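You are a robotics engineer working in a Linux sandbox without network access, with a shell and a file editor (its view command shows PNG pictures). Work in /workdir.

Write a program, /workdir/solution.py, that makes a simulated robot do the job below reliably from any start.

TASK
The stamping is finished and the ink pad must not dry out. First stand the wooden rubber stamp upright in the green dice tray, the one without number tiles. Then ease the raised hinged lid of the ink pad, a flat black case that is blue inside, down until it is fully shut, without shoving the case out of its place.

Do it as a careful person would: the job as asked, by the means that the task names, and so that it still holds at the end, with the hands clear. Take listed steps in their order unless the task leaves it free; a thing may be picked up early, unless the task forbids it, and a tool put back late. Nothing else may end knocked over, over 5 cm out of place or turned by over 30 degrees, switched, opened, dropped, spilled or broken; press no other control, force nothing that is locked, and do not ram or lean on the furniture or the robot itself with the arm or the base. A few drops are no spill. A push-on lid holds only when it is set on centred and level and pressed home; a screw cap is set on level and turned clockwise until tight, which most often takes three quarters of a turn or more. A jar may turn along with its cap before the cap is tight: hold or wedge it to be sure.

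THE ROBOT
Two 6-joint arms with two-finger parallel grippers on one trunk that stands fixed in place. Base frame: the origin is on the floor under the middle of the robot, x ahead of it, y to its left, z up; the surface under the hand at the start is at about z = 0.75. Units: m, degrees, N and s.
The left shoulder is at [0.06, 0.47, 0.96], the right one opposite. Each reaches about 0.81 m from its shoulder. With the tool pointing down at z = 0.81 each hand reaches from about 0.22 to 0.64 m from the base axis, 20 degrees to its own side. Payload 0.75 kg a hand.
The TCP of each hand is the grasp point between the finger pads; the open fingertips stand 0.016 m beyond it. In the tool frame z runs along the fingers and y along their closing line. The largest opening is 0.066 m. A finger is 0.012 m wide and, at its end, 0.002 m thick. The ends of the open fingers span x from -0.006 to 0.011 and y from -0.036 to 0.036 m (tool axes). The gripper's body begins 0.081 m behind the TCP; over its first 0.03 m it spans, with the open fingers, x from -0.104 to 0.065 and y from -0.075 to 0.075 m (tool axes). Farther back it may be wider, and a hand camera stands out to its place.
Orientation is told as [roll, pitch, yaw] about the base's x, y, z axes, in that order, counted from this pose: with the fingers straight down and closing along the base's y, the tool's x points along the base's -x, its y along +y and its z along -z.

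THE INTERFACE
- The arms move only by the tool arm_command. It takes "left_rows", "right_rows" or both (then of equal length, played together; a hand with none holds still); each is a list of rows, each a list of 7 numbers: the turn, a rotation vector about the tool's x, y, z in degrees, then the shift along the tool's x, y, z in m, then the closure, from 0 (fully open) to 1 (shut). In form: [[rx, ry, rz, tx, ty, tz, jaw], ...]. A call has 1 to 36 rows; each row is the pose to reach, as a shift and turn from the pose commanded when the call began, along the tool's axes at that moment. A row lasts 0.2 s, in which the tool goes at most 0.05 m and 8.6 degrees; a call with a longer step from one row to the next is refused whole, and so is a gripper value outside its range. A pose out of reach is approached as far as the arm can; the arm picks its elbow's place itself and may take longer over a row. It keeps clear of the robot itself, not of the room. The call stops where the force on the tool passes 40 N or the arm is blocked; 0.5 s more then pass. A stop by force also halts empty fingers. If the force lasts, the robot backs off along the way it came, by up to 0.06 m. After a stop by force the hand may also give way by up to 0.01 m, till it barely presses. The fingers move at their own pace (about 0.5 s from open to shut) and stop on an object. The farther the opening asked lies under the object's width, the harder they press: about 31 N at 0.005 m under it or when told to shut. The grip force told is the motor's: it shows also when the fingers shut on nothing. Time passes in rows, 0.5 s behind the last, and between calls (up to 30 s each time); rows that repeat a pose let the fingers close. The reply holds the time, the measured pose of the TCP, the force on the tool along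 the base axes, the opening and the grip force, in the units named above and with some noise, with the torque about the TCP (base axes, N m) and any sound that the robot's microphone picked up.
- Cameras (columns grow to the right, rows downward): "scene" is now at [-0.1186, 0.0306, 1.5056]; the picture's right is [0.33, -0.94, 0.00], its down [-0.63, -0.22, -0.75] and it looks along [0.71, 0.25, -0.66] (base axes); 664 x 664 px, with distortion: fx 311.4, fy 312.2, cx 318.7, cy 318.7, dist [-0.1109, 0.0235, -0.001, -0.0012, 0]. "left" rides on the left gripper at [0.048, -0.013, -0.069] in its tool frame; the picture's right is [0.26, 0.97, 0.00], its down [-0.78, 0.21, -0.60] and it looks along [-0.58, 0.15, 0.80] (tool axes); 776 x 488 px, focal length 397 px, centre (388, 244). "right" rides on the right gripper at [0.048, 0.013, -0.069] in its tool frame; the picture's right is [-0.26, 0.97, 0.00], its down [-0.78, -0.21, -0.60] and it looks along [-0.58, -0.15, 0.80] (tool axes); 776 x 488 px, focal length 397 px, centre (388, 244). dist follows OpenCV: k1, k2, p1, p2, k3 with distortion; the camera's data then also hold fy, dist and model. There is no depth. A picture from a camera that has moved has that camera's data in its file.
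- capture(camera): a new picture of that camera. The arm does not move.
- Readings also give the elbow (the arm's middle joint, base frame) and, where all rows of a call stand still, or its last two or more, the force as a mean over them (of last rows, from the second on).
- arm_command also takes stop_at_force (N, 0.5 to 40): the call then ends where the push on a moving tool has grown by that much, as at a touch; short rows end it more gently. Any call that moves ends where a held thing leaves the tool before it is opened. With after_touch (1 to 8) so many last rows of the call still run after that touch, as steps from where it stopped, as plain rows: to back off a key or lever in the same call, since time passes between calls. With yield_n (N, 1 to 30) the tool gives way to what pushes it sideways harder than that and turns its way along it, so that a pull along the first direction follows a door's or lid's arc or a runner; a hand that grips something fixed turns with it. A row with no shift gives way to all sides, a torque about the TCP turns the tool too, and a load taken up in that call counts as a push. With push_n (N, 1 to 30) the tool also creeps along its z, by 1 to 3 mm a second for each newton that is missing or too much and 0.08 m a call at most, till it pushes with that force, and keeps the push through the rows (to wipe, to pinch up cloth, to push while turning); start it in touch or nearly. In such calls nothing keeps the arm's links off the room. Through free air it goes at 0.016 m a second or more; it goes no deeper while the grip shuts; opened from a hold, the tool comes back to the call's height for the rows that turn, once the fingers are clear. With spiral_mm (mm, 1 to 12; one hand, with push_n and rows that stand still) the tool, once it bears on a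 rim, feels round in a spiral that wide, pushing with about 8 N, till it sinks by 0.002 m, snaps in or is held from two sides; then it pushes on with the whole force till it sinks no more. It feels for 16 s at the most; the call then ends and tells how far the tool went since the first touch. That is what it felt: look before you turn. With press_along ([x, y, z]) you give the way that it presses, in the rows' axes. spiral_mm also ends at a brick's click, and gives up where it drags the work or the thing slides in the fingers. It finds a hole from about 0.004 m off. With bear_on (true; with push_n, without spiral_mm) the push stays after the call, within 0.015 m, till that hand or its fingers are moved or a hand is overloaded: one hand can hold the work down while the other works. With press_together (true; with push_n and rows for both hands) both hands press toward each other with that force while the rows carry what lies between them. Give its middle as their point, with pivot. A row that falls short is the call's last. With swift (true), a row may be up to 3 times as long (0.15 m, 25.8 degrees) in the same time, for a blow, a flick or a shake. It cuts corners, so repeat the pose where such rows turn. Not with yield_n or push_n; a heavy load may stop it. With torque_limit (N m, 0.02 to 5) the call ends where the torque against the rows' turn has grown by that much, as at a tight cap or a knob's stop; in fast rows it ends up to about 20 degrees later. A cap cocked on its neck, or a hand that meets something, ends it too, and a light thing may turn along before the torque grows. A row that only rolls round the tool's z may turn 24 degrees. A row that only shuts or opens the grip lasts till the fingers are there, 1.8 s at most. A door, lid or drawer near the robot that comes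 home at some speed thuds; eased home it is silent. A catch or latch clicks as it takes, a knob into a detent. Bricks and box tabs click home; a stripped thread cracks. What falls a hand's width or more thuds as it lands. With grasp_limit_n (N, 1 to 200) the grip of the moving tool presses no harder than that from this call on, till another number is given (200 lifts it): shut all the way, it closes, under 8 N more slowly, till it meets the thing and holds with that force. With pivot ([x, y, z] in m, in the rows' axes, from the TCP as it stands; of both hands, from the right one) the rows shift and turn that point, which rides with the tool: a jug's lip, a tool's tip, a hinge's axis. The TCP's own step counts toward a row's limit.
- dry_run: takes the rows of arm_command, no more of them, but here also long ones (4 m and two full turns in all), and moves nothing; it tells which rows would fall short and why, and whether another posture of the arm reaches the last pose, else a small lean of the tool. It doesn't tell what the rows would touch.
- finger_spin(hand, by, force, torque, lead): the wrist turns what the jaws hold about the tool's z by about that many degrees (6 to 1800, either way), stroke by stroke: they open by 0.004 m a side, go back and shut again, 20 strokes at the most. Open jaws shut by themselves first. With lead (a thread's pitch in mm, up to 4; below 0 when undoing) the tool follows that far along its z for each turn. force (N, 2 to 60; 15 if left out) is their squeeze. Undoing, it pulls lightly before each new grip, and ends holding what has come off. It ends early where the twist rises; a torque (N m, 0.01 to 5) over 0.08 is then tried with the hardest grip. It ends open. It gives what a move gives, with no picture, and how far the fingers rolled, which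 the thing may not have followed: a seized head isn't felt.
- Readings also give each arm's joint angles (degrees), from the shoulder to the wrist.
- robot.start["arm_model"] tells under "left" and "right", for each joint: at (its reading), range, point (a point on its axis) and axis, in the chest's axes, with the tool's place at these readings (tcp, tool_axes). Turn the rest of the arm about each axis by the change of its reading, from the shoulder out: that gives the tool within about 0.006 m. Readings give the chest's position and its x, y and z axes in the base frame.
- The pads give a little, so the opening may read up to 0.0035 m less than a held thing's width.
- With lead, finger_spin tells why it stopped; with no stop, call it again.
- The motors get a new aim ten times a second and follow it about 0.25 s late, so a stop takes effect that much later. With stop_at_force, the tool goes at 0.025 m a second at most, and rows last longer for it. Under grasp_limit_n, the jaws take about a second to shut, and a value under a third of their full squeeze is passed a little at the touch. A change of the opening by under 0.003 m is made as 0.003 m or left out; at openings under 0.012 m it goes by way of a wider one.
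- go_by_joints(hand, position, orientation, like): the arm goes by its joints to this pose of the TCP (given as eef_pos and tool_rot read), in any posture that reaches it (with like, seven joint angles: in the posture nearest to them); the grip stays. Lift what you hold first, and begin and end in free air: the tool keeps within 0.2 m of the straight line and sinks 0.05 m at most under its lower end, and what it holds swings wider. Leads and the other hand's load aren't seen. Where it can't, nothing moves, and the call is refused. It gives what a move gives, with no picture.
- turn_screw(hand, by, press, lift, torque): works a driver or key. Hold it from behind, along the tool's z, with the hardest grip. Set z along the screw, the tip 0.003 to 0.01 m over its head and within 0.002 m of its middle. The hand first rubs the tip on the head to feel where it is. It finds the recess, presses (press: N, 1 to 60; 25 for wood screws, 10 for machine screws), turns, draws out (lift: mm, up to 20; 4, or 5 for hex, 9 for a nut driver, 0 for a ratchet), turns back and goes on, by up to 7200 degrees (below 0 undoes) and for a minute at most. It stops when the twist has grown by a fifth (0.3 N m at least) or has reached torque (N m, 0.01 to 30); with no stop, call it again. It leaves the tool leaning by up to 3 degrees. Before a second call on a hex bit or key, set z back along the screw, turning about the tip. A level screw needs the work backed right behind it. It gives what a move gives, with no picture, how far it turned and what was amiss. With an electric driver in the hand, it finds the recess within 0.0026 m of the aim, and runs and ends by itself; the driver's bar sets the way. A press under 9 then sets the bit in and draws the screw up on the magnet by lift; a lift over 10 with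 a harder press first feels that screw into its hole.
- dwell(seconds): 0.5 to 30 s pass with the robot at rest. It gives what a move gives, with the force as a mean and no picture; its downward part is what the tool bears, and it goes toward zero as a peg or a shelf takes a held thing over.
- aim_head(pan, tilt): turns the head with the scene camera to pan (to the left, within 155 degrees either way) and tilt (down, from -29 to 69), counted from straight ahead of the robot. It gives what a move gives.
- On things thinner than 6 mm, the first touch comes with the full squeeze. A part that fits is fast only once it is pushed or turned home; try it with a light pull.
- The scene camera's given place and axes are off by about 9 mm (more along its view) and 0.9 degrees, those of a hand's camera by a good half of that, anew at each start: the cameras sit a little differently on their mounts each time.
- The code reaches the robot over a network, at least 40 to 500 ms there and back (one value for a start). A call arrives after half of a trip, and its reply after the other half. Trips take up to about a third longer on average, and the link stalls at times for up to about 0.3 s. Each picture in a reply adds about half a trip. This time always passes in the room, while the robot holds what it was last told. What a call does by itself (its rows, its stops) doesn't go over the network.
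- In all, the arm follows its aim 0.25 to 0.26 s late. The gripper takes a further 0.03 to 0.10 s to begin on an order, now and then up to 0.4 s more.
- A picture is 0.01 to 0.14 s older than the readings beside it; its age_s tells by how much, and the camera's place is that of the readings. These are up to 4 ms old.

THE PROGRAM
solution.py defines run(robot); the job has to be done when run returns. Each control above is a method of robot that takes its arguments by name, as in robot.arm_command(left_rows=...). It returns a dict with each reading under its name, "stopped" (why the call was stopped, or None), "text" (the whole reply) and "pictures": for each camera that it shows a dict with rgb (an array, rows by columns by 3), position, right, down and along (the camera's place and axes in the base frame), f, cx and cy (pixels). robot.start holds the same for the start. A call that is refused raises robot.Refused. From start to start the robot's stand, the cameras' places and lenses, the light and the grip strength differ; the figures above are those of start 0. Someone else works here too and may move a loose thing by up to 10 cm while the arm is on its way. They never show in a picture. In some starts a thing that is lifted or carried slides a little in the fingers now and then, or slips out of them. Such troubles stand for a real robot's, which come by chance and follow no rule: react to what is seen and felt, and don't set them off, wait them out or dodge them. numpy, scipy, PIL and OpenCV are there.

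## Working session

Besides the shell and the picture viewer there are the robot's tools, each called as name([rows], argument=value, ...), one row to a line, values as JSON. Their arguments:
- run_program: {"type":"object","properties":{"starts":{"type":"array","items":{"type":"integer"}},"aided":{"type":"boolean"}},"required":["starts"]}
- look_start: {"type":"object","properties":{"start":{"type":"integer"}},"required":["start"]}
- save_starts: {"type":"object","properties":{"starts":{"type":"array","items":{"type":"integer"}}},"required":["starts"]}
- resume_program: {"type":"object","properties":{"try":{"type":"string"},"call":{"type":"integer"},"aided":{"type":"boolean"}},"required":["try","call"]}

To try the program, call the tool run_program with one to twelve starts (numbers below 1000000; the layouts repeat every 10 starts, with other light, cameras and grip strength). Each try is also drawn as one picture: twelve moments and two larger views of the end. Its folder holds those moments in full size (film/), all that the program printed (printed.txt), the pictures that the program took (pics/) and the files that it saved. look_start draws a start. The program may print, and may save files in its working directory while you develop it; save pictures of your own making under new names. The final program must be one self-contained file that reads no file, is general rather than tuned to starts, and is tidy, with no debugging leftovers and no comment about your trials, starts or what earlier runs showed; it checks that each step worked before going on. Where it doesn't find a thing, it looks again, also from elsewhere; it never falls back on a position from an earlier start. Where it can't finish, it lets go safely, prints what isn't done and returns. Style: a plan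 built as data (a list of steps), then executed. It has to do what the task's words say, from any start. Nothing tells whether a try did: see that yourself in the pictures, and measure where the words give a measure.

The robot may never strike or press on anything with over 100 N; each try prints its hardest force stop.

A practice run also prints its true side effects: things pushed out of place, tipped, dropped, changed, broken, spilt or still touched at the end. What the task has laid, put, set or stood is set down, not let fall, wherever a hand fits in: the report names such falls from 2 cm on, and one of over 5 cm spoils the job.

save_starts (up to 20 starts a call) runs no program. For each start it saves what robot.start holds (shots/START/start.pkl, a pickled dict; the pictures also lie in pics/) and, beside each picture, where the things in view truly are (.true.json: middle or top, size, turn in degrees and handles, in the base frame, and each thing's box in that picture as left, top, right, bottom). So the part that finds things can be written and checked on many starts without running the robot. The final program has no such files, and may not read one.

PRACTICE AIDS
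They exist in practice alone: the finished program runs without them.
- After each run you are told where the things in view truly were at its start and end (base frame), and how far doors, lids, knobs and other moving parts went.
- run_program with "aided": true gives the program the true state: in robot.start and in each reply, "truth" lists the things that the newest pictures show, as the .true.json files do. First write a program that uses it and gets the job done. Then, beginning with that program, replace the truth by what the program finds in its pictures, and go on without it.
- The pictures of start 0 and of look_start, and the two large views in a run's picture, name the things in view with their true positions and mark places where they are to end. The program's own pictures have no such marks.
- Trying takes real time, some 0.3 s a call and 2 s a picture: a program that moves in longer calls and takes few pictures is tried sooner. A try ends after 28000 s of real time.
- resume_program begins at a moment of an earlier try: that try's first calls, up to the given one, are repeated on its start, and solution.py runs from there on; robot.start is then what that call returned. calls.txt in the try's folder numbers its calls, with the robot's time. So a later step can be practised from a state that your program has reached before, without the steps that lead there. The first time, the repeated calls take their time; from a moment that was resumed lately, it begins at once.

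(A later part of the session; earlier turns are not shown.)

```bash
cd /workdir && cat src/1_head.py src/2*.py src/3*.py
```

```text
"""Stand the rubber stamp in the green dice tray, then ease the ink pad's lid shut.

Things are found by fitting the outlines of simple solid models to colour edges in the
pictures. The head camera gives rough places; the hand camera, calibrated on the fingers
that it sees, gives places relative to the hand. Lengths are in m, angles in degrees.
"""
from copy import copy
from dataclasses import dataclass, replace
from functools import cached_property
from itertools import product

import cv2
import numpy as np
from numpy.linalg import norm
from scipy.ndimage import map_coordinates
from scipy.optimize import least_squares
from scipy.spatial.transform import Rotation


class Trouble(Exception):
    """A step did not work."""


# ---------------------------------------------------------------- geometry

X, Y, Z = np.eye(3)


def turn(vector):
    return Rotation.from_rotvec(vector, degrees=True).as_matrix()


def turn_vector(matrix):
    return Rotation.from_matrix(matrix).as_rotvec(degrees=True)


def unit(vector):
    return vector / np.maximum(norm(vector, axis=-1, keepdims=True), 1e-12)


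def bearing(vector):
    return np.degrees(np.arctan2(vector[1], vector[0]))


def angle_between(a, b):
    return np.degrees(np.arccos(np.clip(unit(a) @ unit(b), -1, 1)))


@dataclass(frozen=True)
class Pose:
    place: np.ndarray
    axes: np.ndarray
    lid: float = 0.0

    def carry(self, points):
        """From this pose's own axes to the outer ones."""
        return np.asarray(points) @ self.axes.T + self.place

    def local(self, points):
        return (np.asarray(points) - self.place) @ self.axes

    def shifted(self, shift):
        return replace(self, place=self.place + shift)

    def __matmul__(self, inner):
        return Pose(self.carry(inner.place), self.axes @ inner.axes, inner.lid)

    @property
    def inverse(self):
        return Pose(-self.place @ self.axes, self.axes.T)

    def twist_to(self, other):
        """The shift and the turn that lead to the other pose, in the outer axes."""
        return np.r_[other.place - self.place, turn_vector(other.axes @ self.axes.T)]

    def twisted(self, twist):
        return Pose(self.place + twist[:3], turn(twist[3:]) @ self.axes)

    def way_through(self, waypoints, stride, swing):
        """Poses along straight lines, no farther apart than that shift and that turn."""
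        poses = []
        for start, end in zip([self, *waypoints], waypoints):
            twist = start.twist_to(end)
            count = int(np.ceil(max(norm(twist[:3]) / stride, norm(twist[3:]) / swing, 1)))
            poses += [start.twisted(twist * k / count) for k in range(1, count + 1)]
        return poses


ORIGIN = Pose(np.zeros(3), np.eye(3))


def box(xs, ys, zs):
    return np.array(list(product(xs, ys, zs)), float)


def rounded_box(xs, ys, zs, radius):
    """A box whose edges are cut back as if rounded."""
    corners = box(xs, ys, zs)
    inward = np.sign(corners.mean(0) - corners) * radius
    return np.vstack([corners + inward * cut for cut in (*(1 - np.eye(3)), *(0.3 + 0.7 * np.eye(3)))])


def lathe(profile):
    """Rings of points about the z axis, from (height, radius) pairs."""
    angles = np.radians(np.arange(0, 360, 15))
    return np.array([[r * np.cos(a), r * np.sin(a), z] for z, r in profile for a in angles])


# ---------------------------------------------------------------- what the things look like

@dataclass(frozen=True)
class Layer:
    """Convex parts of one colour, and parts that may stand in front of them."""
    colour: str
    parts: list
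    blockers: list


TABLE = 0.75
WIDEST = 0.066  # the gripper's opening

# The ink pad's axes: from the middle of the blue face, x along the hinge, y toward it, z up.
PAD_HEIGHT = 0.009
HINGE = np.array([0, 0.0365, 0])
BLUE_FACE = box((-0.051, 0.051), (-0.0317, 0.0317), [0])
CASE = rounded_box((-0.056, 0.056), (-0.0366, 0.0366), (-0.0062, -0.003), 0.001)
LID = rounded_box((-0.055, 0.055), (-0.0724, 0.001), (0.0009, 0.008), 0.0015)  # from the hinge, when shut
TAB = rounded_box((-0.015, 0.015), (-0.0775, -0.071), (0.0042, 0.007), 0.0008)

# The stamp's axes: from the middle of its knob, x along its block, z away from its foot.
KNOB_HEIGHT = 0.061
BLOCK = rounded_box((-0.031, 0.031), (-0.0147, 0.0147), (-0.055, -0.0437), 0.0023)
LABELS = [box((-0.028, 0.028), (side * 0.0135, side * 0.0147), (-0.057, -0.051)) for side in (-1, 1)]
NECK = lathe([(-0.0437, 0.0077), (-0.025, 0.007)])
KNOB = lathe([(-0.025, 0.007), (-0.005, 0.0157), (0, 0.0161), (0.005, 0.0156), (0.010, 0.0128), (0.017, 0)])

# The tray's axes: from the middle of its green floor, x along its longer side, z up.
TRAY_HEIGHT = 0.006
TRAY_FLOOR = np.array([0.216, 0.166])


def lid_pose(pad):
    return pad @ Pose(HINGE, turn(-pad.lid * X))


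def ink_pad(pad):
    lid = [lid_pose(pad).carry(part) for part in (LID, TAB)]
    return [Layer("blue", [pad.carry(BLUE_FACE)], lid), Layer("grey", [pad.carry(CASE)] + lid, [])]


def rubber_stamp(stamp):
    wood = [stamp.carry(part) for part in (BLOCK, NECK, KNOB)]
    return [Layer("varnish", wood, [stamp.carry(part) for part in LABELS])]


def tray_space(tray, margin=0.0, height=0.0):
    half = TRAY_FLOOR / 2 + margin
    return tray.carry(box((-half[0], half[0]), (-half[1], half[1]), (0, height)))


def tray_felt(tray):
    return [Layer("green", [tray_space(tray)], [])]


def finger_parts(gap, near, far, margin=0.0):
    """Both fingers in the tool's axes, between two distances back from their ends."""
    return [np.array([[x, side * (gap / 2 + y), 0.016 - s] for s in (near, far)
                      for x in (-0.0009 - 0.314 * s - margin, 0.0086 + 0.225 * s + margin)
                      for y in (0.074 * s - margin, 0.0022 + 0.359 * s + margin)]) for side in (-1, 1)]


def fingertips(hand):
    tips, roots = finger_parts(WIDEST, 0, 0.026), finger_parts(WIDEST, 0.024, 0.05, 0.001)
    return [Layer("grey", [hand.carry(part) for part in tips], [hand.carry(part) for part in roots])]


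# ---------------------------------------------------------------- pictures

def ramp(values, low, high):
    return np.clip((values - low) / (high - low), 0, 1).astype(np.float32)


COLOURS = {  # each from the logarithms of red, green and blue to a likeness between 0 and 1
    "blue": lambda r, g, b: ramp(b - np.maximum(r, g), 0.2, 0.75),
    "green": lambda r, g, b: ramp(np.minimum(g - r, g - b + 0.2), 0.05, 0.35),
    "varnish": lambda r, g, b: ramp(np.minimum(g - b, r - g + 0.2)
                                    + 0.5 * np.maximum(np.minimum(r, g) - 4.4, 0), 0.0, 0.35),
    "grey": lambda r, g, b: 1 - ramp(np.maximum(r, g) - np.minimum(np.minimum(r, g), b), 0.05, 0.3),
}


def log_colours(rgb):
    return np.log(cv2.GaussianBlur(rgb.astype(np.float32), (0, 0), 0.8) + 8)


def colour_cast(logs):
    """The tint of pixels that are grey on the whole."""
    logs = logs.reshape(-1, 3)
    return np.median(logs - logs[:, 1:2], 0)


def sample(image, pixels):
    return map_coordinates(image, [pixels[..., 1], pixels[..., 0]], order=1, mode="nearest")


def camera_pose(picture):
    axes = np.column_stack([picture["right"], picture["down"], picture["along"]])
    return Pose(np.array(picture["position"], float), Rotation.from_matrix(axes).as_matrix())


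class View:
    """A picture and where it was taken from.

    A hand's camera is placed by the tool's reading, which is turned by `skew` about the TCP
    to give the true attitude, and by the camera's `mount` on the tool.
    """

    def __init__(self, picture, holder=None, mount=ORIGIN, skew=np.eye(3), cast=0.0, fingers=()):
        self.holder = holder or camera_pose(picture)
        self.mount = mount
        self.skew = skew
        self.focal = np.array([picture["f"], picture.get("fy", picture["f"])])
        self.centre = np.array([picture["cx"], picture["cy"]])
        self.radial = np.array(picture.get("dist", np.zeros(5)))[:2]
        self.logs = log_colours(picture["rgb"]) - np.float32(cast)
        self.size = np.array(self.logs.shape[1::-1])
        self.likeness = {}
        self.fingers = fingers

    def skewed(self, skew):
        other = copy(self)
        other.skew, other.hidden = skew, self.hidden
        return other

    def tool(self, skew=None):
        return Pose(self.holder.place, (self.skew if skew is None else skew) @ self.holder.axes)

    def camera(self, skew=None):
        return self.tool(skew) @ self.mount

    def colour(self, name):
        if name not in self.likeness:
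            self.likeness[name] = COLOURS[name](*np.moveaxis(self.logs, 2, 0))
        return self.likeness[name]

    def project(self, points, skew=None):
        seen = self.camera(skew).local(points)
        flat = seen[..., :2] / np.maximum(seen[..., 2:], 0.005)
        square = np.minimum((flat ** 2).sum(-1, keepdims=True), 4)
        return flat * (1 + self.radial[0] * square + self.radial[1] * square ** 2) * self.focal + self.centre

    def on_level(self, pixels, height):
        """The points at that height that show at these pixels."""
        flat = bent = (np.asarray(pixels) - self.centre) / self.focal
        for _ in range(8):
            square = (flat ** 2).sum(-1, keepdims=True)
            flat = bent / (1 + self.radial[0] * square + self.radial[1] * square ** 2)
        camera = self.camera()
        rays = np.concatenate([flat, np.ones_like(flat[..., :1])], -1) @ camera.axes.T
        return camera.place + rays * (height - camera.place[2]) / np.minimum(rays[..., 2:], -0.05)

    def mask(self, parts):
        image = np.zeros(self.size[::-1], np.uint8)
        for part in parts:
            cv2.fillConvexPoly(image, cv2.convexHull(np.round(self.project(part)).astype(np.int32)), 1)
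        return image

    @cached_property
    def hidden(self):
        """Where the fingers or the picture's border keep an edge from being seen."""
        image = self.mask(self.tool().carry(part) for part in self.fingers)
        image[[0, -1]] = image[:, [0, -1]] = 1
        return cv2.dilate(image, np.ones((9, 9), np.uint8))

    def pick(self, image, pixels):
        pixels = np.clip(np.round(pixels), 0, self.size - 1).astype(int)
        return image[pixels[..., 1], pixels[..., 0]]


@dataclass
class Outline:
    """Points along a layer's visible outline, each lying between two corners of its parts."""
    first: np.ndarray
    second: np.ndarray
    share: np.ndarray
    normals: np.ndarray

    def points(self, layer):
        corners = np.vstack(layer.parts)
        return corners[self.first] * (1 - self.share[:, None]) + corners[self.second] * self.share[:, None]


def trace(view, layer, spacing=4.0, clip=True):
    pieces, offset = [], 0
    for part in layer.parts:
        pixels = view.project(part).astype(np.float32)
        hull = cv2.convexHull(pixels, returnPoints=False).ravel()
        sides = pixels[np.roll(hull, -1)] - pixels[hull]
        lengths = norm(sides, axis=1)
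        ends = np.cumsum(lengths)
        along = np.linspace(0, ends[-1], int(np.clip(ends[-1] / spacing, 16, 600)), endpoint=False)
        side = np.minimum(np.searchsorted(ends, along, side="right"), len(hull) - 1)
        share = 1 - (ends[side] - along) / np.maximum(lengths[side], 1e-6)
        pieces.append((offset + hull[side], offset + np.roll(hull, -1)[side], share,
                       unit(sides[side][:, ::-1] * [1, -1])))
        offset += len(part)
    outline = Outline(*map(np.concatenate, zip(*pieces)))
    pixels = view.project(outline.points(layer))
    seen = view.pick(view.mask(layer.parts + layer.blockers), pixels + 2 * outline.normals) == 0
    seen &= view.pick(view.mask(layer.blockers), pixels - 2 * outline.normals) == 0
    if clip:
        seen &= view.pick(view.hidden, pixels) == 0
    return Outline(outline.first[seen], outline.second[seen], outline.share[seen], outline.normals[seen])


def snap(image, pixels, normals, reach):
    """The nearest clear outward fall of the image along each normal, and whether there is one."""
    steps = np.arange(-reach - 1.5, reach + 1.51, 0.5)
    lines = pixels[:, None] + steps[:, None] * normals[:, None]
    tangents = (normals[:, ::-1] * [1, -1])[:, None]
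    profile = np.mean([sample(image, lines + k * tangents) for k in (-1.5, 0, 1.5)], 0)
    fall, steps = profile[:, :-6] - profile[:, 6:], steps[3:-3]
    best = np.argmax(fall * (1 - 0.4 * (steps / reach) ** 2), 1)
    peak = fall[np.arange(len(fall)), best]
    weights = np.clip(fall - peak[:, None] / 2, 0, None) * (np.abs(steps - steps[best, None]) <= 2.5)
    offsets = (weights * steps).sum(1) / np.maximum(weights.sum(1), 1e-9)
    return pixels + offsets[:, None] * normals, peak > 0.15


@dataclass(frozen=True)
class Match:
    pose: Pose
    skew: np.ndarray
    support: float  # the share of the visible outline that lies on an edge
    count: int  # how many points of the outline lie on an edge


def fit(view, model, guess, place, attitude=(0, 0, 0), skew=0.0, lid=0.0, start=None, reaches=(10, 6, 4, 3)):
    """Bring the model's outline onto the picture's edges.

    place, attitude, skew and lid tell how far off the guess and the view's skew may be.
    """
    slack = np.concatenate([np.broadcast_to(s, n) for s, n in ((place, 3), (attitude, 3), (skew, 3), (lid, 1))])
    free = slack > 0

    def state(x):
        change = np.zeros(10)
        change[free] = x * slack[free]
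        pose = Pose(guess.place + change[:3], turn(change[3:6]) @ guess.axes, guess.lid + change[9])
        return pose, turn(change[6:9]) @ view.skew

    def misfit(x):
        pose, skewed = state(x)
        return np.concatenate([((view.project(o.points(layer), skewed) - edges) * o.normals).sum(1)[found]
                               for layer, o, (edges, found) in zip(model(pose), outlines, snapped)])

    def cost(x):
        errors = misfit(x) / scale
        return np.concatenate([np.sign(errors) * np.sqrt(np.log1p(errors ** 2)), x])

    start = start or guess
    x = np.r_[start.place - guess.place, turn_vector(start.axes @ guess.axes.T), 0, 0, 0, start.lid - guess.lid]
    x = x[free] / slack[free]
    for reach in reaches:
        pose, skewed = state(x)
        current = view.skewed(skewed)
        layers = model(pose)
        outlines = [trace(current, layer) for layer in layers]
        snapped = [snap(view.colour(layer.colour), current.project(o.points(layer)), o.normals, reach)
                   for layer, o in zip(layers, outlines)]
        scale = max(reach / 4, 1.0)
        x = least_squares(cost, x, method="lm", max_nfev=25 * len(x), xtol=1e-4, ftol=1e-4).x
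    count = int((np.abs(misfit(x)) < 1.5).sum())
    return Match(*state(x), count / max(sum(len(o.share) for o in outlines), 1), count)


def search(view, model, guesses, radius, step, keep=3):
    """Slide each guess over a level grid; the poses whose outlines have the most contrast."""
    ticks = np.arange(-round(radius / step), round(radius / step) + 1) * step
    shifts = box(ticks, ticks, [0])
    soft, ranked = {}, []
    for guess in guesses:
        contrast, count = np.zeros(len(shifts)), 1
        for layer in model(guess):
            if layer.colour not in soft:
                soft[layer.colour] = cv2.GaussianBlur(view.colour(layer.colour), (0, 0), 1.5)
            outline = trace(view, layer, spacing=8, clip=False)
            pixels = view.project(outline.points(layer) + shifts[:, None])
            fall = (view.pick(soft[layer.colour], pixels - 4 * outline.normals)
                    - view.pick(soft[layer.colour], pixels + 4 * outline.normals))
            contrast += (fall * (view.pick(view.hidden, pixels) == 0)).sum(1)
            count += len(outline.share)
        ranked.append((contrast.max() / count, guess.shifted(shifts[contrast.argmax()])))
    return [pose for _, pose in sorted(ranked, key=lambda entry: -entry[0])[:keep]]


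def patches(view, colour, height, size):
    """Level rectangles of that colour and about that size, the best first."""
    mask = cv2.morphologyEx((view.colour(colour) > 0.55).astype(np.uint8), cv2.MORPH_CLOSE, np.ones((5, 5), np.uint8))
    found = []
    for contour in cv2.findContours(mask, cv2.RETR_EXTERNAL, cv2.CHAIN_APPROX_NONE)[0]:
        if cv2.contourArea(contour) < 40:
            continue
        middle, sides, yaw = cv2.minAreaRect(view.on_level(contour[:, 0], height)[:, :2].astype(np.float32))
        if sides[0] < sides[1]:
            sides, yaw = sides[::-1], yaw + 90
        mismatch = np.abs(np.log(np.maximum(sides, 1e-3) / np.asarray(size))).max()
        if mismatch < 0.35:
            found.append((mismatch, Pose(np.array([*middle, height]), turn(((yaw + 90) % 180 - 90) * Z))))
    return [pose for _, pose in sorted(found, key=lambda entry: entry[0])]


def within(view, image, part):
    """The image's values where a convex part shows."""
    return image[view.mask([part]) > 0]


def is_plain_tray(view, tray):
    """The whole floor is bare felt, and no pale number tiles stand along the rim."""
    felt = view.colour("green") > 0.55
    floor = within(view, felt, tray_space(tray, -0.015))
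    paleness = view.logs[..., :2].min(2) - np.median(view.logs[..., 1][felt & (view.mask([tray_space(tray)]) > 0)])
    return floor.mean() > 0.8 and within(view, paleness > 0.5, tray_space(tray, 0.01, 0.06)).mean() < 0.1
```

```bash
cd /workdir && cat src/4*.py src/6*.py
```

```text
# ---------------------------------------------------------------- the arm

FINGERS_DOWN = np.diag([-1.0, 1.0, -1.0])
SHOULDERS = {"left": np.array([0.06, 0.47, 0.96]), "right": np.array([0.06, -0.47, 0.96])}
WRIST = np.array([0, 0, -0.2])  # in the tool's axes
EASY_REACH, FULL_REACH = 0.575, 0.596  # from the shoulder to the wrist
ROW_TIME = 0.2
ROWS_A_CALL = 36
TURN_A_ROW = 5.0
PLAY = np.array([0.12, 1.0, 0, 0.3, 0, 0.2, 0])  # about how far each joint's command leads before friction yields
LEARNING = np.array([0.6, 1.0, 0, 0.6, 0.4, 0.5, 0.4])  # how much of a joint's newly seen lead is believed


def leaning(heading, lean, roll=0.0):
    """Tool axes with the fingers pointing down and leaning toward that heading."""
    return turn(heading * Z) @ turn(-lean * Y) @ turn(roll * Z) @ FINGERS_DOWN


class Arm:
    """One arm and its camera. Poses have the places that the arm reads and true attitudes."""

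    def __init__(self, robot, side):
        self.robot, self.side = robot, side
        self.shoulder = SHOULDERS[side]
        self.reading = robot.start
        self.commanded = self.measured
        self.leads = {1: PLAY, -1: -PLAY}  # by the way that a joint turns
        self.gap = WIDEST
        self.skew = np.eye(3)
        self.told_mount = self.measured.inverse @ camera_pose(robot.start["pictures"][side])
        self.mount = self.told_mount
        self.cast = 0.0
        self.heard = ""

    def read(self, name):
        return self.reading[f"{self.side}_{name}"]

    @property
    def measured(self):
        axes = Rotation.from_euler("xyz", self.read("tool_rot"), degrees=True).as_matrix() @ FINGERS_DOWN
        return Pose(np.array(self.read("eef_pos"), float), axes)

    @property
    def pose(self):
        """Where the hand is."""
        return Pose(self.measured.place, self.skew @ self.measured.axes)

    @property
    def aim(self):
        """Where the hand was last told to go."""
        return Pose(self.commanded.place, self.skew @ self.commanded.axes)

    def as_read(self, pose):
        return Pose(pose.place, self.skew.T @ pose.axes)

    def heading_to(self, place):
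        return bearing(place - self.shoulder)

    def easiest(self, poses):
        """The first pose that is well within reach, or else the nearest one."""
        return min(poses, key=lambda pose: max(norm(pose.carry(WRIST) - self.shoulder), EASY_REACH))

    def pulled_in(self, pose):
        """That pose, shifted level toward the shoulder as far as is needed to reach it."""
        outward = pose.carry(WRIST) - self.shoulder
        excess = norm(outward[:2]) - np.sqrt(max(FULL_REACH ** 2 - outward[2] ** 2, 0))
        return pose.shifted(-max(excess, 0) * unit(outward * [1, 1, 0]))

    def jacobian(self):
        """The TCP's shift and turn for one degree of each joint."""
        model = self.robot.start["arm_model"][self.side]
        link = Pose(np.array(self.robot.start["chest position"]), np.array(self.robot.start["chest axes"]).T)
        columns = []
        for at, point, axis, angle in zip(model["at"], model["point"], model["axis"], self.read("joint angles")):
            along, swing = link.axes @ axis, turn((angle - at) * np.array(axis))
            columns.append([*np.radians(np.cross(along, self.measured.place - link.carry(point))), *along])
            link = link @ Pose(point - swing @ point, swing)
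        return np.array(columns).T

    def send(self, poses):
        for first in range(0, len(poses), ROWS_A_CALL):
            part = poses[first:first + ROWS_A_CALL]
            changes = [self.commanded.inverse @ pose for pose in part]
            rows = np.array([[*turn_vector(change.axes), *change.place, 1 - self.gap / WIDEST] for change in changes])
            order = {f"{self.side}_rows": rows.tolist()}
            if "fall short" in self.robot.dry_run(**order)["text"]:
                raise Trouble("the way is out of the arm's reach")
            self.reading = self.robot.arm_command(**order)
            self.commanded = part[-1]
            self.heard += self.reading.get("heard") or ""
            if self.reading["stopped"]:
                self.commanded = self.measured
                raise Trouble(f"the arm stopped: {self.reading['stopped']}")

    def move(self, *waypoints, speed=0.1, hold=0):
        """A plain move, which may end a centimetre or two off."""
        way = self.commanded.way_through([self.as_read(pose) for pose in waypoints], speed * ROW_TIME, TURN_A_ROW)
        self.send([self.pulled_in(pose) for pose in way + way[-1:] * hold])

    def nudge(self, goal, speed):
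        """A short, exact move: each joint is given the lead that it needs, and that lead is learnt."""
        start, goal, jacobian = self.measured, self.as_read(goal), self.jacobian()
        to_joints = np.linalg.pinv(jacobian, rcond=1e-4)
        change, lead = to_joints @ start.twist_to(goal), to_joints @ start.twist_to(self.commanded)
        ways = np.where(PLAY > 0, np.sign(change) * (np.abs(change) > 0.04), 1)
        needed = np.select([ways == way for way in self.leads], list(self.leads.values()), lead)
        taut = self.commanded.way_through([start.twisted(jacobian @ needed)], 0.008, 1.0)
        onward = taut[-1].way_through([goal.twisted(jacobian @ needed)], speed * ROW_TIME, 1.5)
        self.send(taut + onward + onward[-1:] * 3)
        lead = to_joints @ self.measured.twist_to(self.commanded)
        self.leads = {way: known + (ways == way) * LEARNING * (lead - known) for way, known in self.leads.items()}

    def glide(self, *waypoints, speed, stride=0.01, within=None):
        """Follow straight lines closely, and go on correcting the end till it is within that distance."""
        for pose in self.pose.way_through(waypoints, stride, TURN_A_ROW):
            self.nudge(pose, speed)
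        for _ in range(4):
            if within and norm(self.pose.place - waypoints[-1].place) > within:
                self.nudge(waypoints[-1], min(speed, 0.005))

    def creep(self, place, speed):
        """Inch on till that place is passed or the hand is held up.

        The attitude's command is left alone, as any change of it may jerk the wrist.
        """
        course = unit(place - self.pose.place)
        for _ in range(60):
            rest = place - self.pose.place
            if rest @ course < 0.001 or norm(self.aim.place - self.pose.place) > 0.018:
                return
            self.send([self.commanded.shifted(row * ROW_TIME * speed * unit(rest)) for row in range(1, 26)])

    def set_gap(self, gap):
        self.gap = min(gap, WIDEST)
        self.send([self.commanded] * 4)

    def picture(self):
        return self.robot.capture(camera=self.side)["pictures"][self.side]

    def look(self):
        picture = self.picture()
        return View(picture, camera_pose(picture) @ self.told_mount.inverse, self.mount, self.skew, self.cast,
                    finger_parts(self.read("gripper_width"), 0, 0.06))

    def viewpoint(self, target, distance, heading):
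        """A pose from which the camera has the target in its clear view above the fingers."""
        outward = self.heading_to(target)
        sight = self.mount.carry(distance * unit(np.array([0, -0.24, 1])))
        attitudes = [leaning(outward, lean, heading - outward) for lean in (0, 10, 20, 30, 40)]
        return self.easiest([Pose(target - axes @ sight, axes) for axes in attitudes])

    def calibrate(self, pictures):
        """Find how the camera really sits, and its tint, from the open fingers in these pictures."""
        view = View(pictures[0], ORIGIN, self.told_mount)
        on_fingers = view.mask(finger_parts(WIDEST, 0.012, 0.05, -0.003)) > 0
        cast = colour_cast(np.vstack([log_colours(picture["rgb"])[on_fingers] for picture in pictures]))
        view.likeness["grey"] = np.mean([View(picture, cast=cast).colour("grey") for picture in pictures], 0)
        depths = [ORIGIN.shifted(depth * Z) for depth in np.linspace(-0.014, 0.014, 15)]
        matches = [fit(view, fingertips, ORIGIN, place=0.005, attitude=0.3, start=start, reaches=(8, 5, 3))
                   for start in search(view, fingertips, depths, radius=0.012, step=0.001)]
        best = max(matches, key=lambda match: match.support)
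        if best.support < 0.75:
            raise Trouble("the fingers do not stand out in the hand camera's pictures")
        self.mount, self.cast = best.pose.inverse @ self.told_mount, cast


# ---------------------------------------------------------------- the plan

@dataclass(frozen=True)
class Step:
    name: str
    action: object  # raises Trouble where its own check fails
    back_to: str = ""  # the step to go on from after trouble; by default this one
    unless: object = bool  # tells when the step is not needed; by default it always is


def make_plan(job):
    return [
        Step("move the arms out of the view", job.spread_arms),
        Step("find the ink pad", job.spot_pad),
        Step("calibrate the hand camera", job.calibrate),
        Step("measure the ink pad", job.measure_pad, "move the arms out of the view"),
        Step("find the tray", job.find_tray),
        Step("find the stamp", job.find_stamp, unless=job.holds_stamp),
        Step("grip the stamp", job.grip_stamp, "find the stamp", unless=job.holds_stamp),
        Step("carry the stamp over the tray", job.carry_stamp, "find the tray"),
        Step("stand the stamp in the tray", job.set_stamp_down, "find the tray"),
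        Step("see that the stamp stands in the tray", job.check_stamp, "find the tray"),
        Step("find the lid", job.find_pad),
        Step("put a finger on each side of the lid", job.straddle_lid, "find the lid", unless=job.lid_is_down),
        Step("tip the lid onto the lower finger", job.tip_lid, "find the lid", unless=job.lid_is_down),
        Step("ease the lid down", job.lower_lid, "find the lid", unless=job.lid_is_down),
        Step("see that the lid is shut", job.check_lid, "find the lid"),
        Step("move the hand clear", job.withdraw),
    ]


def attempt(name, action, troubles):
    try:
        action()
    except troubles as trouble:
        print(f"Could not {name}: {trouble}")
        return False
    return True


def execute(plan, recover, troubles, setbacks=8):
    """Run the steps, going back after trouble; returns the names of those that are left undone."""
    names = [step.name for step in plan]
    position = 0
    while position < len(plan) and setbacks >= 0:
        step = plan[position]
        if step.unless() or attempt(step.name, step.action, troubles):
            position += 1
        else:
            position, setbacks = names.index(step.back_to or step.name), setbacks - 1
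            attempt("get clear", recover, troubles)
    return names[position:]


def run(robot):
    job = Job(robot)
    troubles = (Trouble, robot.Refused)
    undone = execute(make_plan(job), job.withdraw, troubles)
    if undone:
        attempt("let go safely", job.give_up, troubles)
        print("Not done: " + "; ".join(undone))
    else:
        print("The stamp stands in the tray and the ink pad is shut.")
```

```bash
cd /workdir && cat src/5*.py
```

```text
# ---------------------------------------------------------------- the job

CLEAR_HEIGHT = TABLE + 0.16  # the TCP passes over the stamp, the lid and the tray at this height
KNOB_IN_HAND = np.array([0.003, 0, 0.002])
APPROACH = unit(np.array([-0.4, 0, 0.92]))  # in the tool's axes; keeps the stamp in the camera's view
GRIP_LEAN = 35.0
FINGERTIP = np.array([0.004, 0, 0.019])  # as far as a fingertip bears

SHUT = 10.0  # a lid that seems lower than this cannot stay up by itself
TAB_REACH = 0.0775
TAB_ANGLE = 3.5  # how far the tab's end stands above the lid's plane, seen from the hinge
# The way of the lower finger while the tab rests on it: angle, depth and speed. The depth only lessens,
# or the tab would wedge and shove the case. The tip leaves between the case's front edge and the tab's end.
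LOWERING = [(17, 0.012, 0.0003), (13, 0.010, 0.00025), (9, 0.0085, 0.00015), (7.5, 0.008, 0.00006),
            (5.5, 0.0073, 0.00003), (1.5, 0.0065, 0.00003), (-1, 0.004, 0.00006)]


def best_of(matches, support, count):
    good = [match for match in matches if match.support >= support and match.count >= count]
    return max(good, key=lambda match: match.support * match.count, default=None)


class Job:
    """What is known of the things, and the steps that act on them."""

    def __init__(self, robot):
        self.robot = robot
        self.arms = {side: Arm(robot, side) for side in SHOULDERS}
        self.arm = None
        self.tray = self.felt_place = self.pad = self.stamp = None
        self.held = None  # the stamp's pose in the tool's axes
        self.head_error = np.zeros(3)  # what the head camera's places lack
        self.finger_pictures = []

    def holds_stamp(self):
        return self.held is not None

    def lid_is_down(self):
        return self.pad.lid < SHUT

    # -------- looking round

    def spread_arms(self):
        for arm in self.arms.values():
            arm.move(Pose(np.array([0.30, np.sign(arm.shoulder[1]) * 0.40, TABLE + 0.33]), FINGERS_DOWN))

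    def head_view(self):
        picture = self.robot.capture(camera="scene")["pictures"]["scene"]
        return View(picture, cast=colour_cast(log_colours(picture["rgb"])))

    def scan(self, finder, name):
        """Turn the head from place to place till the finder sees its thing."""
        for pan, tilt in ((0, 55), (20, 50), (-20, 50), (0, 40), (45, 45), (-45, 45)):
            self.robot.aim_head(pan=pan, tilt=tilt)
            found = finder(self.head_view())
            if found:
                return found
        raise Trouble(f"the head camera does not show {name}")

    @staticmethod
    def tray_in(view):
        trays = patches(view, "green", TABLE + TRAY_HEIGHT, TRAY_FLOOR)
        return next((tray for tray in trays if is_plain_tray(view, tray)), None)

    @staticmethod
    def pad_in(view):
        guesses = [Pose(patch.place, patch.axes @ turn(flip * Z), 110.0) for flip in (0, 180)
                   for patch in patches(view, "blue", TABLE + PAD_HEIGHT, np.ptp(BLUE_FACE, axis=0)[:2])]
        best = best_of([fit(view, ink_pad, guess, (0.005, 0.005, 0), (0, 0, 4), lid=10, reaches=(4, 3, 3))
                        for guess in guesses], support=0.4, count=15)
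        return best and best.pose

    def spot_pad(self):
        self.pad = self.scan(self.pad_in, "the open ink pad")
        self.arm = self.arms["right" if self.pad.axes[1, 1] > 0 else "left"]  # the side that the lid faces

    def beside_pad(self, distance):
        """A place over the table on the working arm's side of the ink pad."""
        return np.array([self.pad.place[0] - 0.06, self.pad.place[1] + np.sign(self.arm.shoulder[1]) * distance,
                         CLEAR_HEIGHT])

    def travel(self, goal):
        """Go to a pose by a way that passes over everything near the pad and the tray."""
        arm = self.arm
        over = [pose.shifted(max(CLEAR_HEIGHT - pose.place[2], 0) * Z) for pose in (arm.aim, goal)]
        arm.move(over[0], speed=0.05)
        arm.move(over[1], hold=2)
        if goal.place[2] < CLEAR_HEIGHT:
            arm.move(goal, speed=0.04, hold=2)

    def calibrate(self):
        for _ in range(3):
            number = len(self.finger_pictures)
            self.travel(Pose(self.beside_pad(0.14 + 0.02 * (number % 3)), leaning(17 * (number % 5) - 25, 0)))
            self.finger_pictures.append(self.arm.picture())
        self.arm.calibrate(self.finger_pictures)

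    def look_down_on(self, target, heading, distance=0.25):
        self.travel(self.arm.viewpoint(target, distance, heading))
        return self.arm.look()

    def locate_pad(self, view, radius, lids):
        """Fit the whole ink pad; as it lies level, this also tells the hand's true attitude."""
        guesses = [Pose(self.pad.place, turn(yaw * Z) @ self.pad.axes, lid) for yaw in (-6, 0, 6) for lid in lids]
        starts = search(view, ink_pad, guesses, radius, step=0.004, keep=4)
        best = best_of([fit(view, ink_pad, replace(start, axes=self.pad.axes), 0.02, (0, 0, 1.5), skew=4, lid=15,
                            reaches=(14, 10, 6, 4, 3)) for start in starts], support=0.6, count=100)
        if best:
            self.pad, self.arm.skew = best.pose, best.skew
        return best

    def find_pad(self):
        for distance, radius, swing in ((0.20, 0.05, 0), (0.28, 0.14, 0), (0.28, 0.14, 30), (0.28, 0.14, -30)):
            heading = (bearing(self.pad.axes[:, 0]) + 90) % 180 - 90 + swing
            view = self.look_down_on(self.pad.carry([0, 0.02, 0.03]), heading, distance)
            if self.locate_pad(view, radius, (self.pad.lid, 0, 80, 110, 140)):
                return
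        raise Trouble("the hand camera does not show the ink pad")

    def step_aside(self):
        self.travel(replace(self.arm.aim, place=self.beside_pad(0.08)))

    def measure_pad(self):
        """The pad is seen by both cameras, which ties the head's places to the hand's."""
        from_head = self.pad.place
        self.find_pad()
        self.step_aside()
        if norm(self.scan(self.pad_in, "the open ink pad").place - from_head) > 0.015:
            raise Trouble("the ink pad has been moved meanwhile")
        self.head_error = self.pad.place - from_head

    def look_at_felt(self):
        """Where the felt's outline fits best as seen from the head; the hand may hide a part of it."""
        return search(self.head_view(), tray_felt, [self.tray], radius=0.12, step=0.004)[0].place

    def find_tray(self):
        self.step_aside()
        self.tray = self.scan(self.tray_in, "the plain green tray").shifted(self.head_error)
        self.felt_place = self.look_at_felt()

    def check_tray(self):
        if norm(self.look_at_felt() - self.felt_place) > 0.013:
            raise Trouble("the tray is no longer where it was seen")

    # -------- the stamp

    def locate_stamp(self, view, guesses, radius, step, attitude, support=0.7):
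        starts = search(view, rubber_stamp, guesses, radius, step, keep=4)
        best = best_of([fit(view, rubber_stamp, start, 0.012, attitude) for start in starts], support, count=35)
        return best and best.pose

    def stamp_near(self, view, spot):
        standing = [Pose(np.array([*spot[:2], self.pad.place[2] + KNOB_HEIGHT]), turn(yaw * Z))
                    for yaw in range(0, 180, 15)]
        return self.locate_stamp(view, standing, 0.10, 0.004, (2, 2, 8))

    def find_stamp(self):
        likely = self.stamp.place if self.stamp else self.pad.place
        around = [likely + shift for shift in (0.12 * X, -0.12 * X, 0.12 * Y, -0.12 * Y)]
        for spot in (likely, self.pad.place, self.tray.place, *around):
            spot = np.array([*spot[:2], TABLE + 0.03])
            stamp = self.stamp_near(self.look_down_on(spot, self.arm.heading_to(spot)), spot)
            if stamp:
                self.stamp = stamp
                return
        raise Trouble("the hand camera does not show the stamp")

    def grip_stamp(self):
        arm = self.arm
        axes = leaning(arm.heading_to(self.stamp.place), GRIP_LEAN)

        def short_of_knob(distance):
            return Pose(self.stamp.place - axes @ (KNOB_IN_HAND + distance * APPROACH), axes)

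        def look_again(radius):
            guesses = [self.stamp.shifted(rise * radius * Z) for rise in (-0.3, 0, 0.3)]
            stamp = self.locate_stamp(arm.look(), guesses, radius, radius / 12, 3, support=0.55)
            if not stamp:
                raise Trouble("the stamp is no longer where it was seen")
            self.stamp = replace(self.stamp, place=stamp.place)

        self.travel(short_of_knob(0.08))
        look_again(0.03)
        arm.set_gap(0.054)
        arm.glide(short_of_knob(0.03), speed=0.02, stride=0.03)
        look_again(0.012)
        arm.glide(short_of_knob(0), speed=0.012, stride=0.016)
        look_again(0.008)
        arm.glide(short_of_knob(0), speed=0.005, within=0.0015)
        self.held = arm.pose.inverse @ self.stamp
        arm.set_gap(0)
        self.check_grip()

    def check_grip(self):
        if not 0.018 < self.arm.read("gripper_width") < 0.036:
            raise Trouble("the stamp's knob is not between the fingers")

    def over_tray(self, height):
        """The hand's pose that has the stamp upright, that high over the tray and well clear of its rim."""
        arm = self.arm
        axes = leaning(arm.heading_to(self.tray.place), GRIP_LEAN)
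        up = axes @ self.held.axes[:, 2]
        axes = turn(unit(np.cross(up, Z)) * angle_between(up, Z)) @ axes
        room = TRAY_FLOOR / 2 - 0.05
        toward_arm = np.clip(self.tray.local(arm.shoulder)[:2], -room, room)
        knobs = [self.tray.carry([*part * toward_arm, KNOB_HEIGHT]) for part in (-0.3, 0, 0.35, 0.7, 1)]
        return arm.easiest([Pose(knob - axes @ self.held.place, axes) for knob in knobs]).shifted(height * Z)

    def carry_stamp(self):
        arm = self.arm
        over_lid = self.over_tray(TAB_REACH + 0.03)
        arm.move(arm.aim.shifted((over_lid.place[2] - arm.aim.place[2]) * Z), speed=0.04)
        self.check_grip()
        arm.move(over_lid, speed=0.06, hold=4)
        self.check_grip()
        self.check_tray()

    def feel_down(self, least, most):
        """Sink in small steps till the stamp stands, between these depths; then take most of the push off again.

        It stands when the hand stalls and bears clearly more than the joints' friction gave in free air.
        """
        arm = self.arm
        top, forces, friction = arm.pose.place[2], [], np.inf
        while top - arm.pose.place[2] < most and arm.pose.place[2] - arm.aim.place[2] < 0.04:
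            before = arm.pose.place[2]
            arm.move(arm.aim.shifted(-0.004 * Z), speed=0.005, hold=2)
            height = arm.pose.place[2]
            forces.append(arm.read("mean force")[2])
            if before - height > 0.002:
                friction = max(forces)
            elif top - height > least and forces[-1] > friction + 2:
                arm.move(arm.aim.shifted((height - arm.aim.place[2] - 0.004) * Z), speed=0.01)
                return
        raise Trouble("the stamp does not come to stand at the height where it should")

    def set_stamp_down(self):
        arm = self.arm
        arm.glide(self.over_tray(0.05), speed=0.03, stride=0.03)
        self.check_tray()
        arm.glide(self.over_tray(0.025), speed=0.02, stride=0.016)
        self.feel_down(0.01, 0.05)
        self.check_grip()
        self.let_go()

    def let_go(self):
        arm = self.arm
        self.stamp, self.held = arm.pose @ self.held, None
        arm.set_gap(0.054)
        arm.glide(arm.pose.shifted(0.025 * Z - 0.04 * arm.pose.axes[:, 2]), speed=0.025, stride=0.03)
        arm.set_gap(WIDEST)

    def check_stamp(self):
        self.find_stamp()
        inside = np.abs(self.tray.local(self.stamp.place)[:2]) < TRAY_FLOOR / 2 - 0.02
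        if not inside.all() or angle_between(self.stamp.axes[:, 2], Z) > 10:
            raise Trouble("the stamp does not stand upright in the tray")

    # -------- the lid

    def at_lid(self, angle, depth, aside=0.0):
        """The hand's pose with its fingers sloping down toward the hinge, and closing across it.

        The tab's end, when at that angle, lies `depth` in from the fingertips and `aside` from
        the middle between them, toward the lower finger.
        """
        slope = np.interp(angle, (58, 115, 155), (62, 90, 115))
        axes = self.pad.axes @ turn((90 - slope) * X) @ FINGERS_DOWN
        between_tips = self.pad.carry(HINGE - turn(-angle * X) @ (TAB_REACH * Y)) + axes @ [0, aside, depth]
        if self.pad.axes[0, 0] < 0:  # keep the camera on the robot's side
            axes = axes @ turn(180 * Z)
        attitudes = [axes @ turn(-lean * Y) for lean in range(0, 30, 3)]  # leaning along the hinge gives more reach
        return self.arm.easiest([Pose(between_tips - axes @ FINGERTIP, axes) for axes in attitudes])

    def astride(self, lid, depth):
        return self.at_lid(lid + TAB_ANGLE, depth)

    def track_pad(self, lid, slack=0.004):
        """Refit the ink pad from close by, where only a part of it shows."""
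        view = self.arm.look()
        guesses = [replace(self.pad.shifted(rise * slack * Z), lid=lid + more)
                   for rise in (-1, 0, 1) for more in (-4, 0, 4)]
        starts = search(view, ink_pad, guesses, 3 * slack, slack / 2, keep=5)
        best = best_of([fit(view, ink_pad, replace(self.pad, lid=lid), slack, skew=0.3, lid=6, start=start,
                            reaches=(16, 10, 6, 4, 3)) for start in starts], support=0.6, count=100)
        if best:
            self.pad, self.arm.skew = best.pose, best.skew
        return best

    def straddle_lid(self):
        arm = self.arm
        arm.move(self.astride(self.pad.lid, -0.037), speed=0.04)
        arm.set_gap(0.036)
        for depth in (-0.027, -0.007):
            arm.glide(self.astride(self.pad.lid, depth), speed=0.015, stride=0.02)
            if not self.track_pad(self.pad.lid):
                raise Trouble("the ink pad is no longer where it was seen")
        arm.glide(self.astride(self.pad.lid, 0.016), speed=0.008, within=0.002)
        arm.set_gap(0.028)

    def swing_lid(self, start, end, speed):
        lids = np.linspace(start, end, int(abs(end - start) / 6) + 2)[1:]
        self.arm.glide(*[self.astride(lid, np.interp(lid, (55, 100), (0.024, 0.016))) for lid in lids], speed=speed)

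    def tip_lid(self):
        """The upper finger pushes the lid till its own weight lays it on the lower one."""
        arm = self.arm
        stops = np.linspace(self.pad.lid, 62, int(max(self.pad.lid - 62, 0) / 30) + 2)
        for start, end in zip(stops, stops[1:]):
            self.swing_lid(start, end, 0.007)
            if not self.track_pad(end + 7) or self.pad.lid > end + 18:
                raise Trouble("the lid has not come along with the fingers")
        arm.set_gap(0.018)
        self.swing_lid(62, 40, 0.003)

    def lower_lid(self):
        """The lid rests on the lower finger and cannot be left, so where a look fails the last fit serves."""
        arm = self.arm
        arm.heard = ""
        for gap in (0.022, 0.026, 0.030, 0.034):  # so that the upper finger ends above the shut lid
            arm.set_gap(gap)
        aside = arm.read("gripper_width") / 2
        self.track_pad(26)
        arm.nudge(self.at_lid(22, 0.0135, aside), 0.003)
        for angle, depth, speed in LOWERING:
            if angle > 8:
                self.track_pad(angle + 2, slack=0.001)
            arm.creep(self.at_lid(angle, depth, aside).place, speed)
        outward = -self.pad.axes[:, 1]
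        arm.glide(arm.pose.shifted(0.008 * outward), speed=0.003)
        arm.glide(arm.pose.shifted(0.02 * outward + 0.03 * Z), speed=0.015, stride=0.02)
        arm.set_gap(WIDEST)
        self.pad = replace(self.pad, lid=0.0)
        if "thud" in arm.heard:
            print("The lid came home with a thud.")

    def check_lid(self):
        self.find_pad()
        if not self.lid_is_down():
            raise Trouble("the lid is not shut")

    # -------- getting clear

    def withdraw(self):
        """Lift the hand clear, with the stamp if that is still in it."""
        arm = self.arm
        if not arm:
            return
        if self.holds_stamp() and arm.read("gripper_width") < 0.01:
            self.stamp, self.held = arm.pose @ self.held, None
        if not self.holds_stamp():
            arm.set_gap(max(arm.read("gripper_width"), 0.036))
        self.travel(arm.aim.shifted(max(CLEAR_HEIGHT + 0.03 - arm.aim.place[2], 0) * Z))
        if not self.holds_stamp():
            arm.set_gap(WIDEST)

    def give_up(self):
        """Stand the stamp down, if it is in the hand, and get clear."""
        if self.holds_stamp():
            self.travel(replace(self.arm.aim, place=self.beside_pad(0.12) - 0.06 * Z))
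            self.feel_down(0.01, 0.08)
            self.let_go()
        self.withdraw()
```

```bash
cd /workdir && ls runs | tail -12 && cat a31.py && cat a43.py && cat exp/dbg.py
```

```text
041_start204
041_start205
041_start206
041_start207
041_start208
041_start209
042_start100
042_start201
042_start202
042_start31
042_start65
042_start73
exec(open('exp/off.py').read()); exec(open('src/4_arm.py').read())
import glob
np.set_printoptions(precision=2, suppress=True, linewidth=200, sign=' ')
for d in sys.argv[1:]:
    L=load2(d); pad=None
    class R: start=L[0][4]
    arm=Arm(R,'right'); last=None; n=0; cmd=arm.measured
    for i,(kind,step,name,kw,rep) in enumerate(L):
        if kind=='fit' and 'pad' in name and kw['ok']:
            new=Pose(kw['place'],kw['axes']); 
            if 'ease' in step: print('   fit lid %.1f'%kw['lid'],(new.place-pad.place)*1e3)
            pad=new; arm.skew=kw['skew']
        if kind=='call' and name=='arm_command' and 'right_rows' in kw:
            r=np.array(kw['right_rows'][-1]); cmd=cmd@Pose(r[3:6],turn(r[:3]))
            arm.reading=rep
            if 'ease' in step:
                t=pad.local(arm.pose.carry(np.array([.004,0,.019])-Y*arm.read('gripper_width')/2))-HINGE
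                lid=[x for x in rep.get('truth') or [] if x['name']=='ink pad lid']
                q=np.array(rep['right_joint angles'])
                print(i,'%.0f'%rep['clock'],len(kw['right_rows']),'(%.1f,%.1f)'%(-t[1]*1e3,t[2]*1e3),lid and lid[0]['now'],[x['centre'][1] for x in rep['truth'] if x['name']=='ink pad'],(q-last if last is not None else q)[[0,1,3,4,5,6]],(cmd.place-arm.measured.place)*1e3,'*'*9 if rep.get('heard') else '')
                last=q
exec(open('exp/off.py').read()); exec(open('src/4_arm.py').read())
tot=[]
for d in sys.argv[1:]:
    L=load2(d); pad=None
    class R: start=L[0][4]
    arm=Arm(R,'right'); out=[]
    for i,(kind,step,name,kw,rep) in enumerate(L):
        if kind=='fit' and 'pad' in name and kw['ok'] and (pad is None or 'shut' not in step): pad=Pose(kw['place'],kw['axes']); arm.skew=kw['skew']
        if kind=='call' and name in('arm_command','dwell') and 'ease' in step:
            arm.reading=rep
            t=pad.local(arm.pose.carry(np.array([.004,0,.019])-Y*arm.read('gripper_width')/2))-HINGE
            T={x['name']:x for x in rep.get('truth') or []}
            if 'ink pad lid' in T and T['ink pad lid']['now']<6 and (not out or out[-1][0]>.05): out.append((T['ink pad lid']['now'],-t[1]*1e3,t[2]*1e3,bool(rep.get('heard')),rep['clock'],T['ink pad']['centre'][1]))
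    if len(out)>1:
        a=np.array(out); dl=np.round(-np.diff(a[:,0])*10).astype(int)
        print(d[:3],d[9:],'from %.1f u %.1f->%.1f w_end %.1f %3.0fs shove %d '%(a[0,0],a[0,1],a[-1,1],a[-1,2],a[-1,4]-a[0,4],round((a[-1,5]-a[0,5])*1e3)),''.join(('.' if x==0 else str(x) if 0<x<10 else '-' if x<0 else '#')+'*'*int(h) for x,h in zip(dl,a[1:,3])))
        tot+=[x for x,l in zip(dl,a[:-1,0]) if l<2.5]
tot=np.array(tot); print('share of travel below 2.5deg by step size',{int(k):round(float(tot[tot==k].sum()/tot.sum()),2) for k in np.unique(tot) if k>0})


# ======== debugging wrapper (practice only)
import pickle, sys, traceback
np.set_printoptions(precision=1, suppress=True, linewidth=160)
LOG = []; OUT = []; NOW = {'truth': {}, 'step': '', 'clock': 0}
def say(*a): OUT.append(' '.join(map(str, a)))
def T(name): return NOW['truth'].get(name, {})
class Spy:
    def __init__(s, robot): s.r = robot; s.Refused = robot.Refused; s.start = robot.start; s.keep('start', {}, robot.start)
    def keep(s, name, kw, rep):
        for t in rep.get('truth') or []:
            n = t['name'] + ('top' if 'top' in t else ''); old = NOW['truth'].get(n)
            if old and n in ('dice tray', 'ink pad') and np.abs(np.subtract(old['centre'], t['centre'])).max() > .004: print('# MOVED', NOW['step'], n, old['centre'], t['centre'], t['yaw'])
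            if old and n == 'rubber stamp' and not NOW.get('job', lambda: None)() and np.abs(np.subtract(old['centre'], t['centre'])).max() > .006: print('# stamp', NOW['step'], t['centre'], t['yaw'], t['tilt'])
            NOW['truth'][n] = t
        NOW['clock'] = rep.get('clock', NOW['clock'])
        rep = dict(rep); rep['pictures'] = {k: dict(v, rgb=cv2.imencode('.png', v['rgb'], [cv2.IMWRITE_PNG_COMPRESSION, 1])[1]) for k, v in rep.get('pictures', {}).items()}
        if name != 'dry_run': LOG.append(('call', NOW['step'], name, kw, rep))
        if rep.get('heard'): (say if globals().get('QUIET') else print)('# heard', NOW['step'], rep['heard'], NOW['clock'])
        if name == 'arm_command' and NOW.get('job', lambda: None)(): say('    held', NOW['clock'], T('rubber stamp').get('centre'), T('rubber stamp').get('tilt'), T('rubber stamp').get('yaw'), rep['right_eef_pos'], rep['right_gripper_width'], rep.get('right_mean force'))
    def __getattr__(s, name):
        def call(**kw):
            rep = getattr(s.r, name)(**kw); s.keep(name, kw, rep); return rep
        return call
_best_of = best_of
def best_of(matches, support, count):
    b = _best_of(matches, support, count); who = sys._getframe(1).f_code.co_name
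    m = b or max(matches, key=lambda m: m.support, default=None)
    if m:
        t = T('rubber stamp').get('handles', [None])[0] if 'stamp' in who else T('ink pad').get('centre') and np.add(T('ink pad')['centre'], [0, 0, .003])
        say(' ', who, 'OK' if b else 'FAIL', 'sup %.2f n %d' % (m.support, m.count), 'off', None if t is None else (m.pose.place - t) * 1e3, 'rot', turn_vector(m.pose.axes), 'skew', turn_vector(m.skew), 'lid %.1f' % m.pose.lid, T('ink pad lid').get('now'), 'others', [round(x.support, 2) for x in matches])
        LOG.append(('fit', NOW['step'], who, dict(place=m.pose.place, axes=m.pose.axes, lid=m.pose.lid, skew=m.skew, support=m.support, count=m.count, ok=bool(b)), None))
    return b
_nudge = Arm.nudge
def nudge(s, goal, speed):
    _nudge(s, goal, speed); e = goal.twist_to(s.pose); j = NOW['J']; extra = ''
    if 'lid' in NOW['step']:
        side = 1 if j.pad.axes[0, 0] > 0 else -1
        tip = j.pad.local(s.pose.carry(FINGERTIP - side * Y * s.read('gripper_width') / 2)) - HINGE
        extra = 'tip %.1f %.1f lid %s pad %s %s' % (-tip[1] * 1e3, tip[2] * 1e3, T('ink pad lid').get('now'), T('ink pad').get('centre'), T('ink pad').get('yaw'))
    say('    nudge', len(LOG), '%.1f' % NOW['clock'], e[:3] * 1e3, e[3:], 'sh %.2f %.2f el %.2f %.2f' % (s.leads[1][1], s.leads[-1][1], s.leads[1][3], s.leads[-1][3]), extra)
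Arm.nudge = nudge
_make_plan = make_plan
def make_plan(job):
    NOW['job'] = lambda: job.held; NOW['J'] = job
    def wrap(step):
        def action():
            NOW['step'] = step.name; say('==', step.name, NOW['clock'], T('rubber stamp').get('centre'), T('rubber stamp').get('tilt'))
            try: step.action()
            except Trouble as e: say('TROUBLE', e); raise
            finally:
                if step.name == 'find the tray' and job.tray: say('  tray', job.tray.place * 1e3, turn_vector(job.tray.axes), T('dice traytop').get('top'))
                if 'calibrate' in step.name:
                    a = job.arm; say('  mount', (a.mount.place - a.told_mount.place) * 1e3, a.cast * 100)
                    LOG.append(('cal', '', '', dict(mount=(a.mount.place, a.mount.axes), told=(a.told_mount.place, a.told_mount.axes), cast=a.cast), None))
        return replace(step, action=action)
    return [wrap(s) for s in _make_plan(job)]
_run = run
def run(robot):
    try: _run(Spy(robot))
    except Exception: print(traceback.format_exc()[-900:])
    finally:
        pickle.dump(LOG, open('log2.pkl', 'wb')); open('dbg.txt', 'w').write('\n'.join(OUT) + '\n')
```

```bash
cd /workdir && python3 a43.py 042 2>&1 | cut -c1-250 | head -30
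```

```text
Traceback (most recent call last):
  File "/workdir/a43.py", line 4, in <module>
    L=load2(d); pad=None
  File "<string>", line 25, in load2
FileNotFoundError: [Errno 2] No such file or directory: '/workdir/runs/042/log2.pkl'
```

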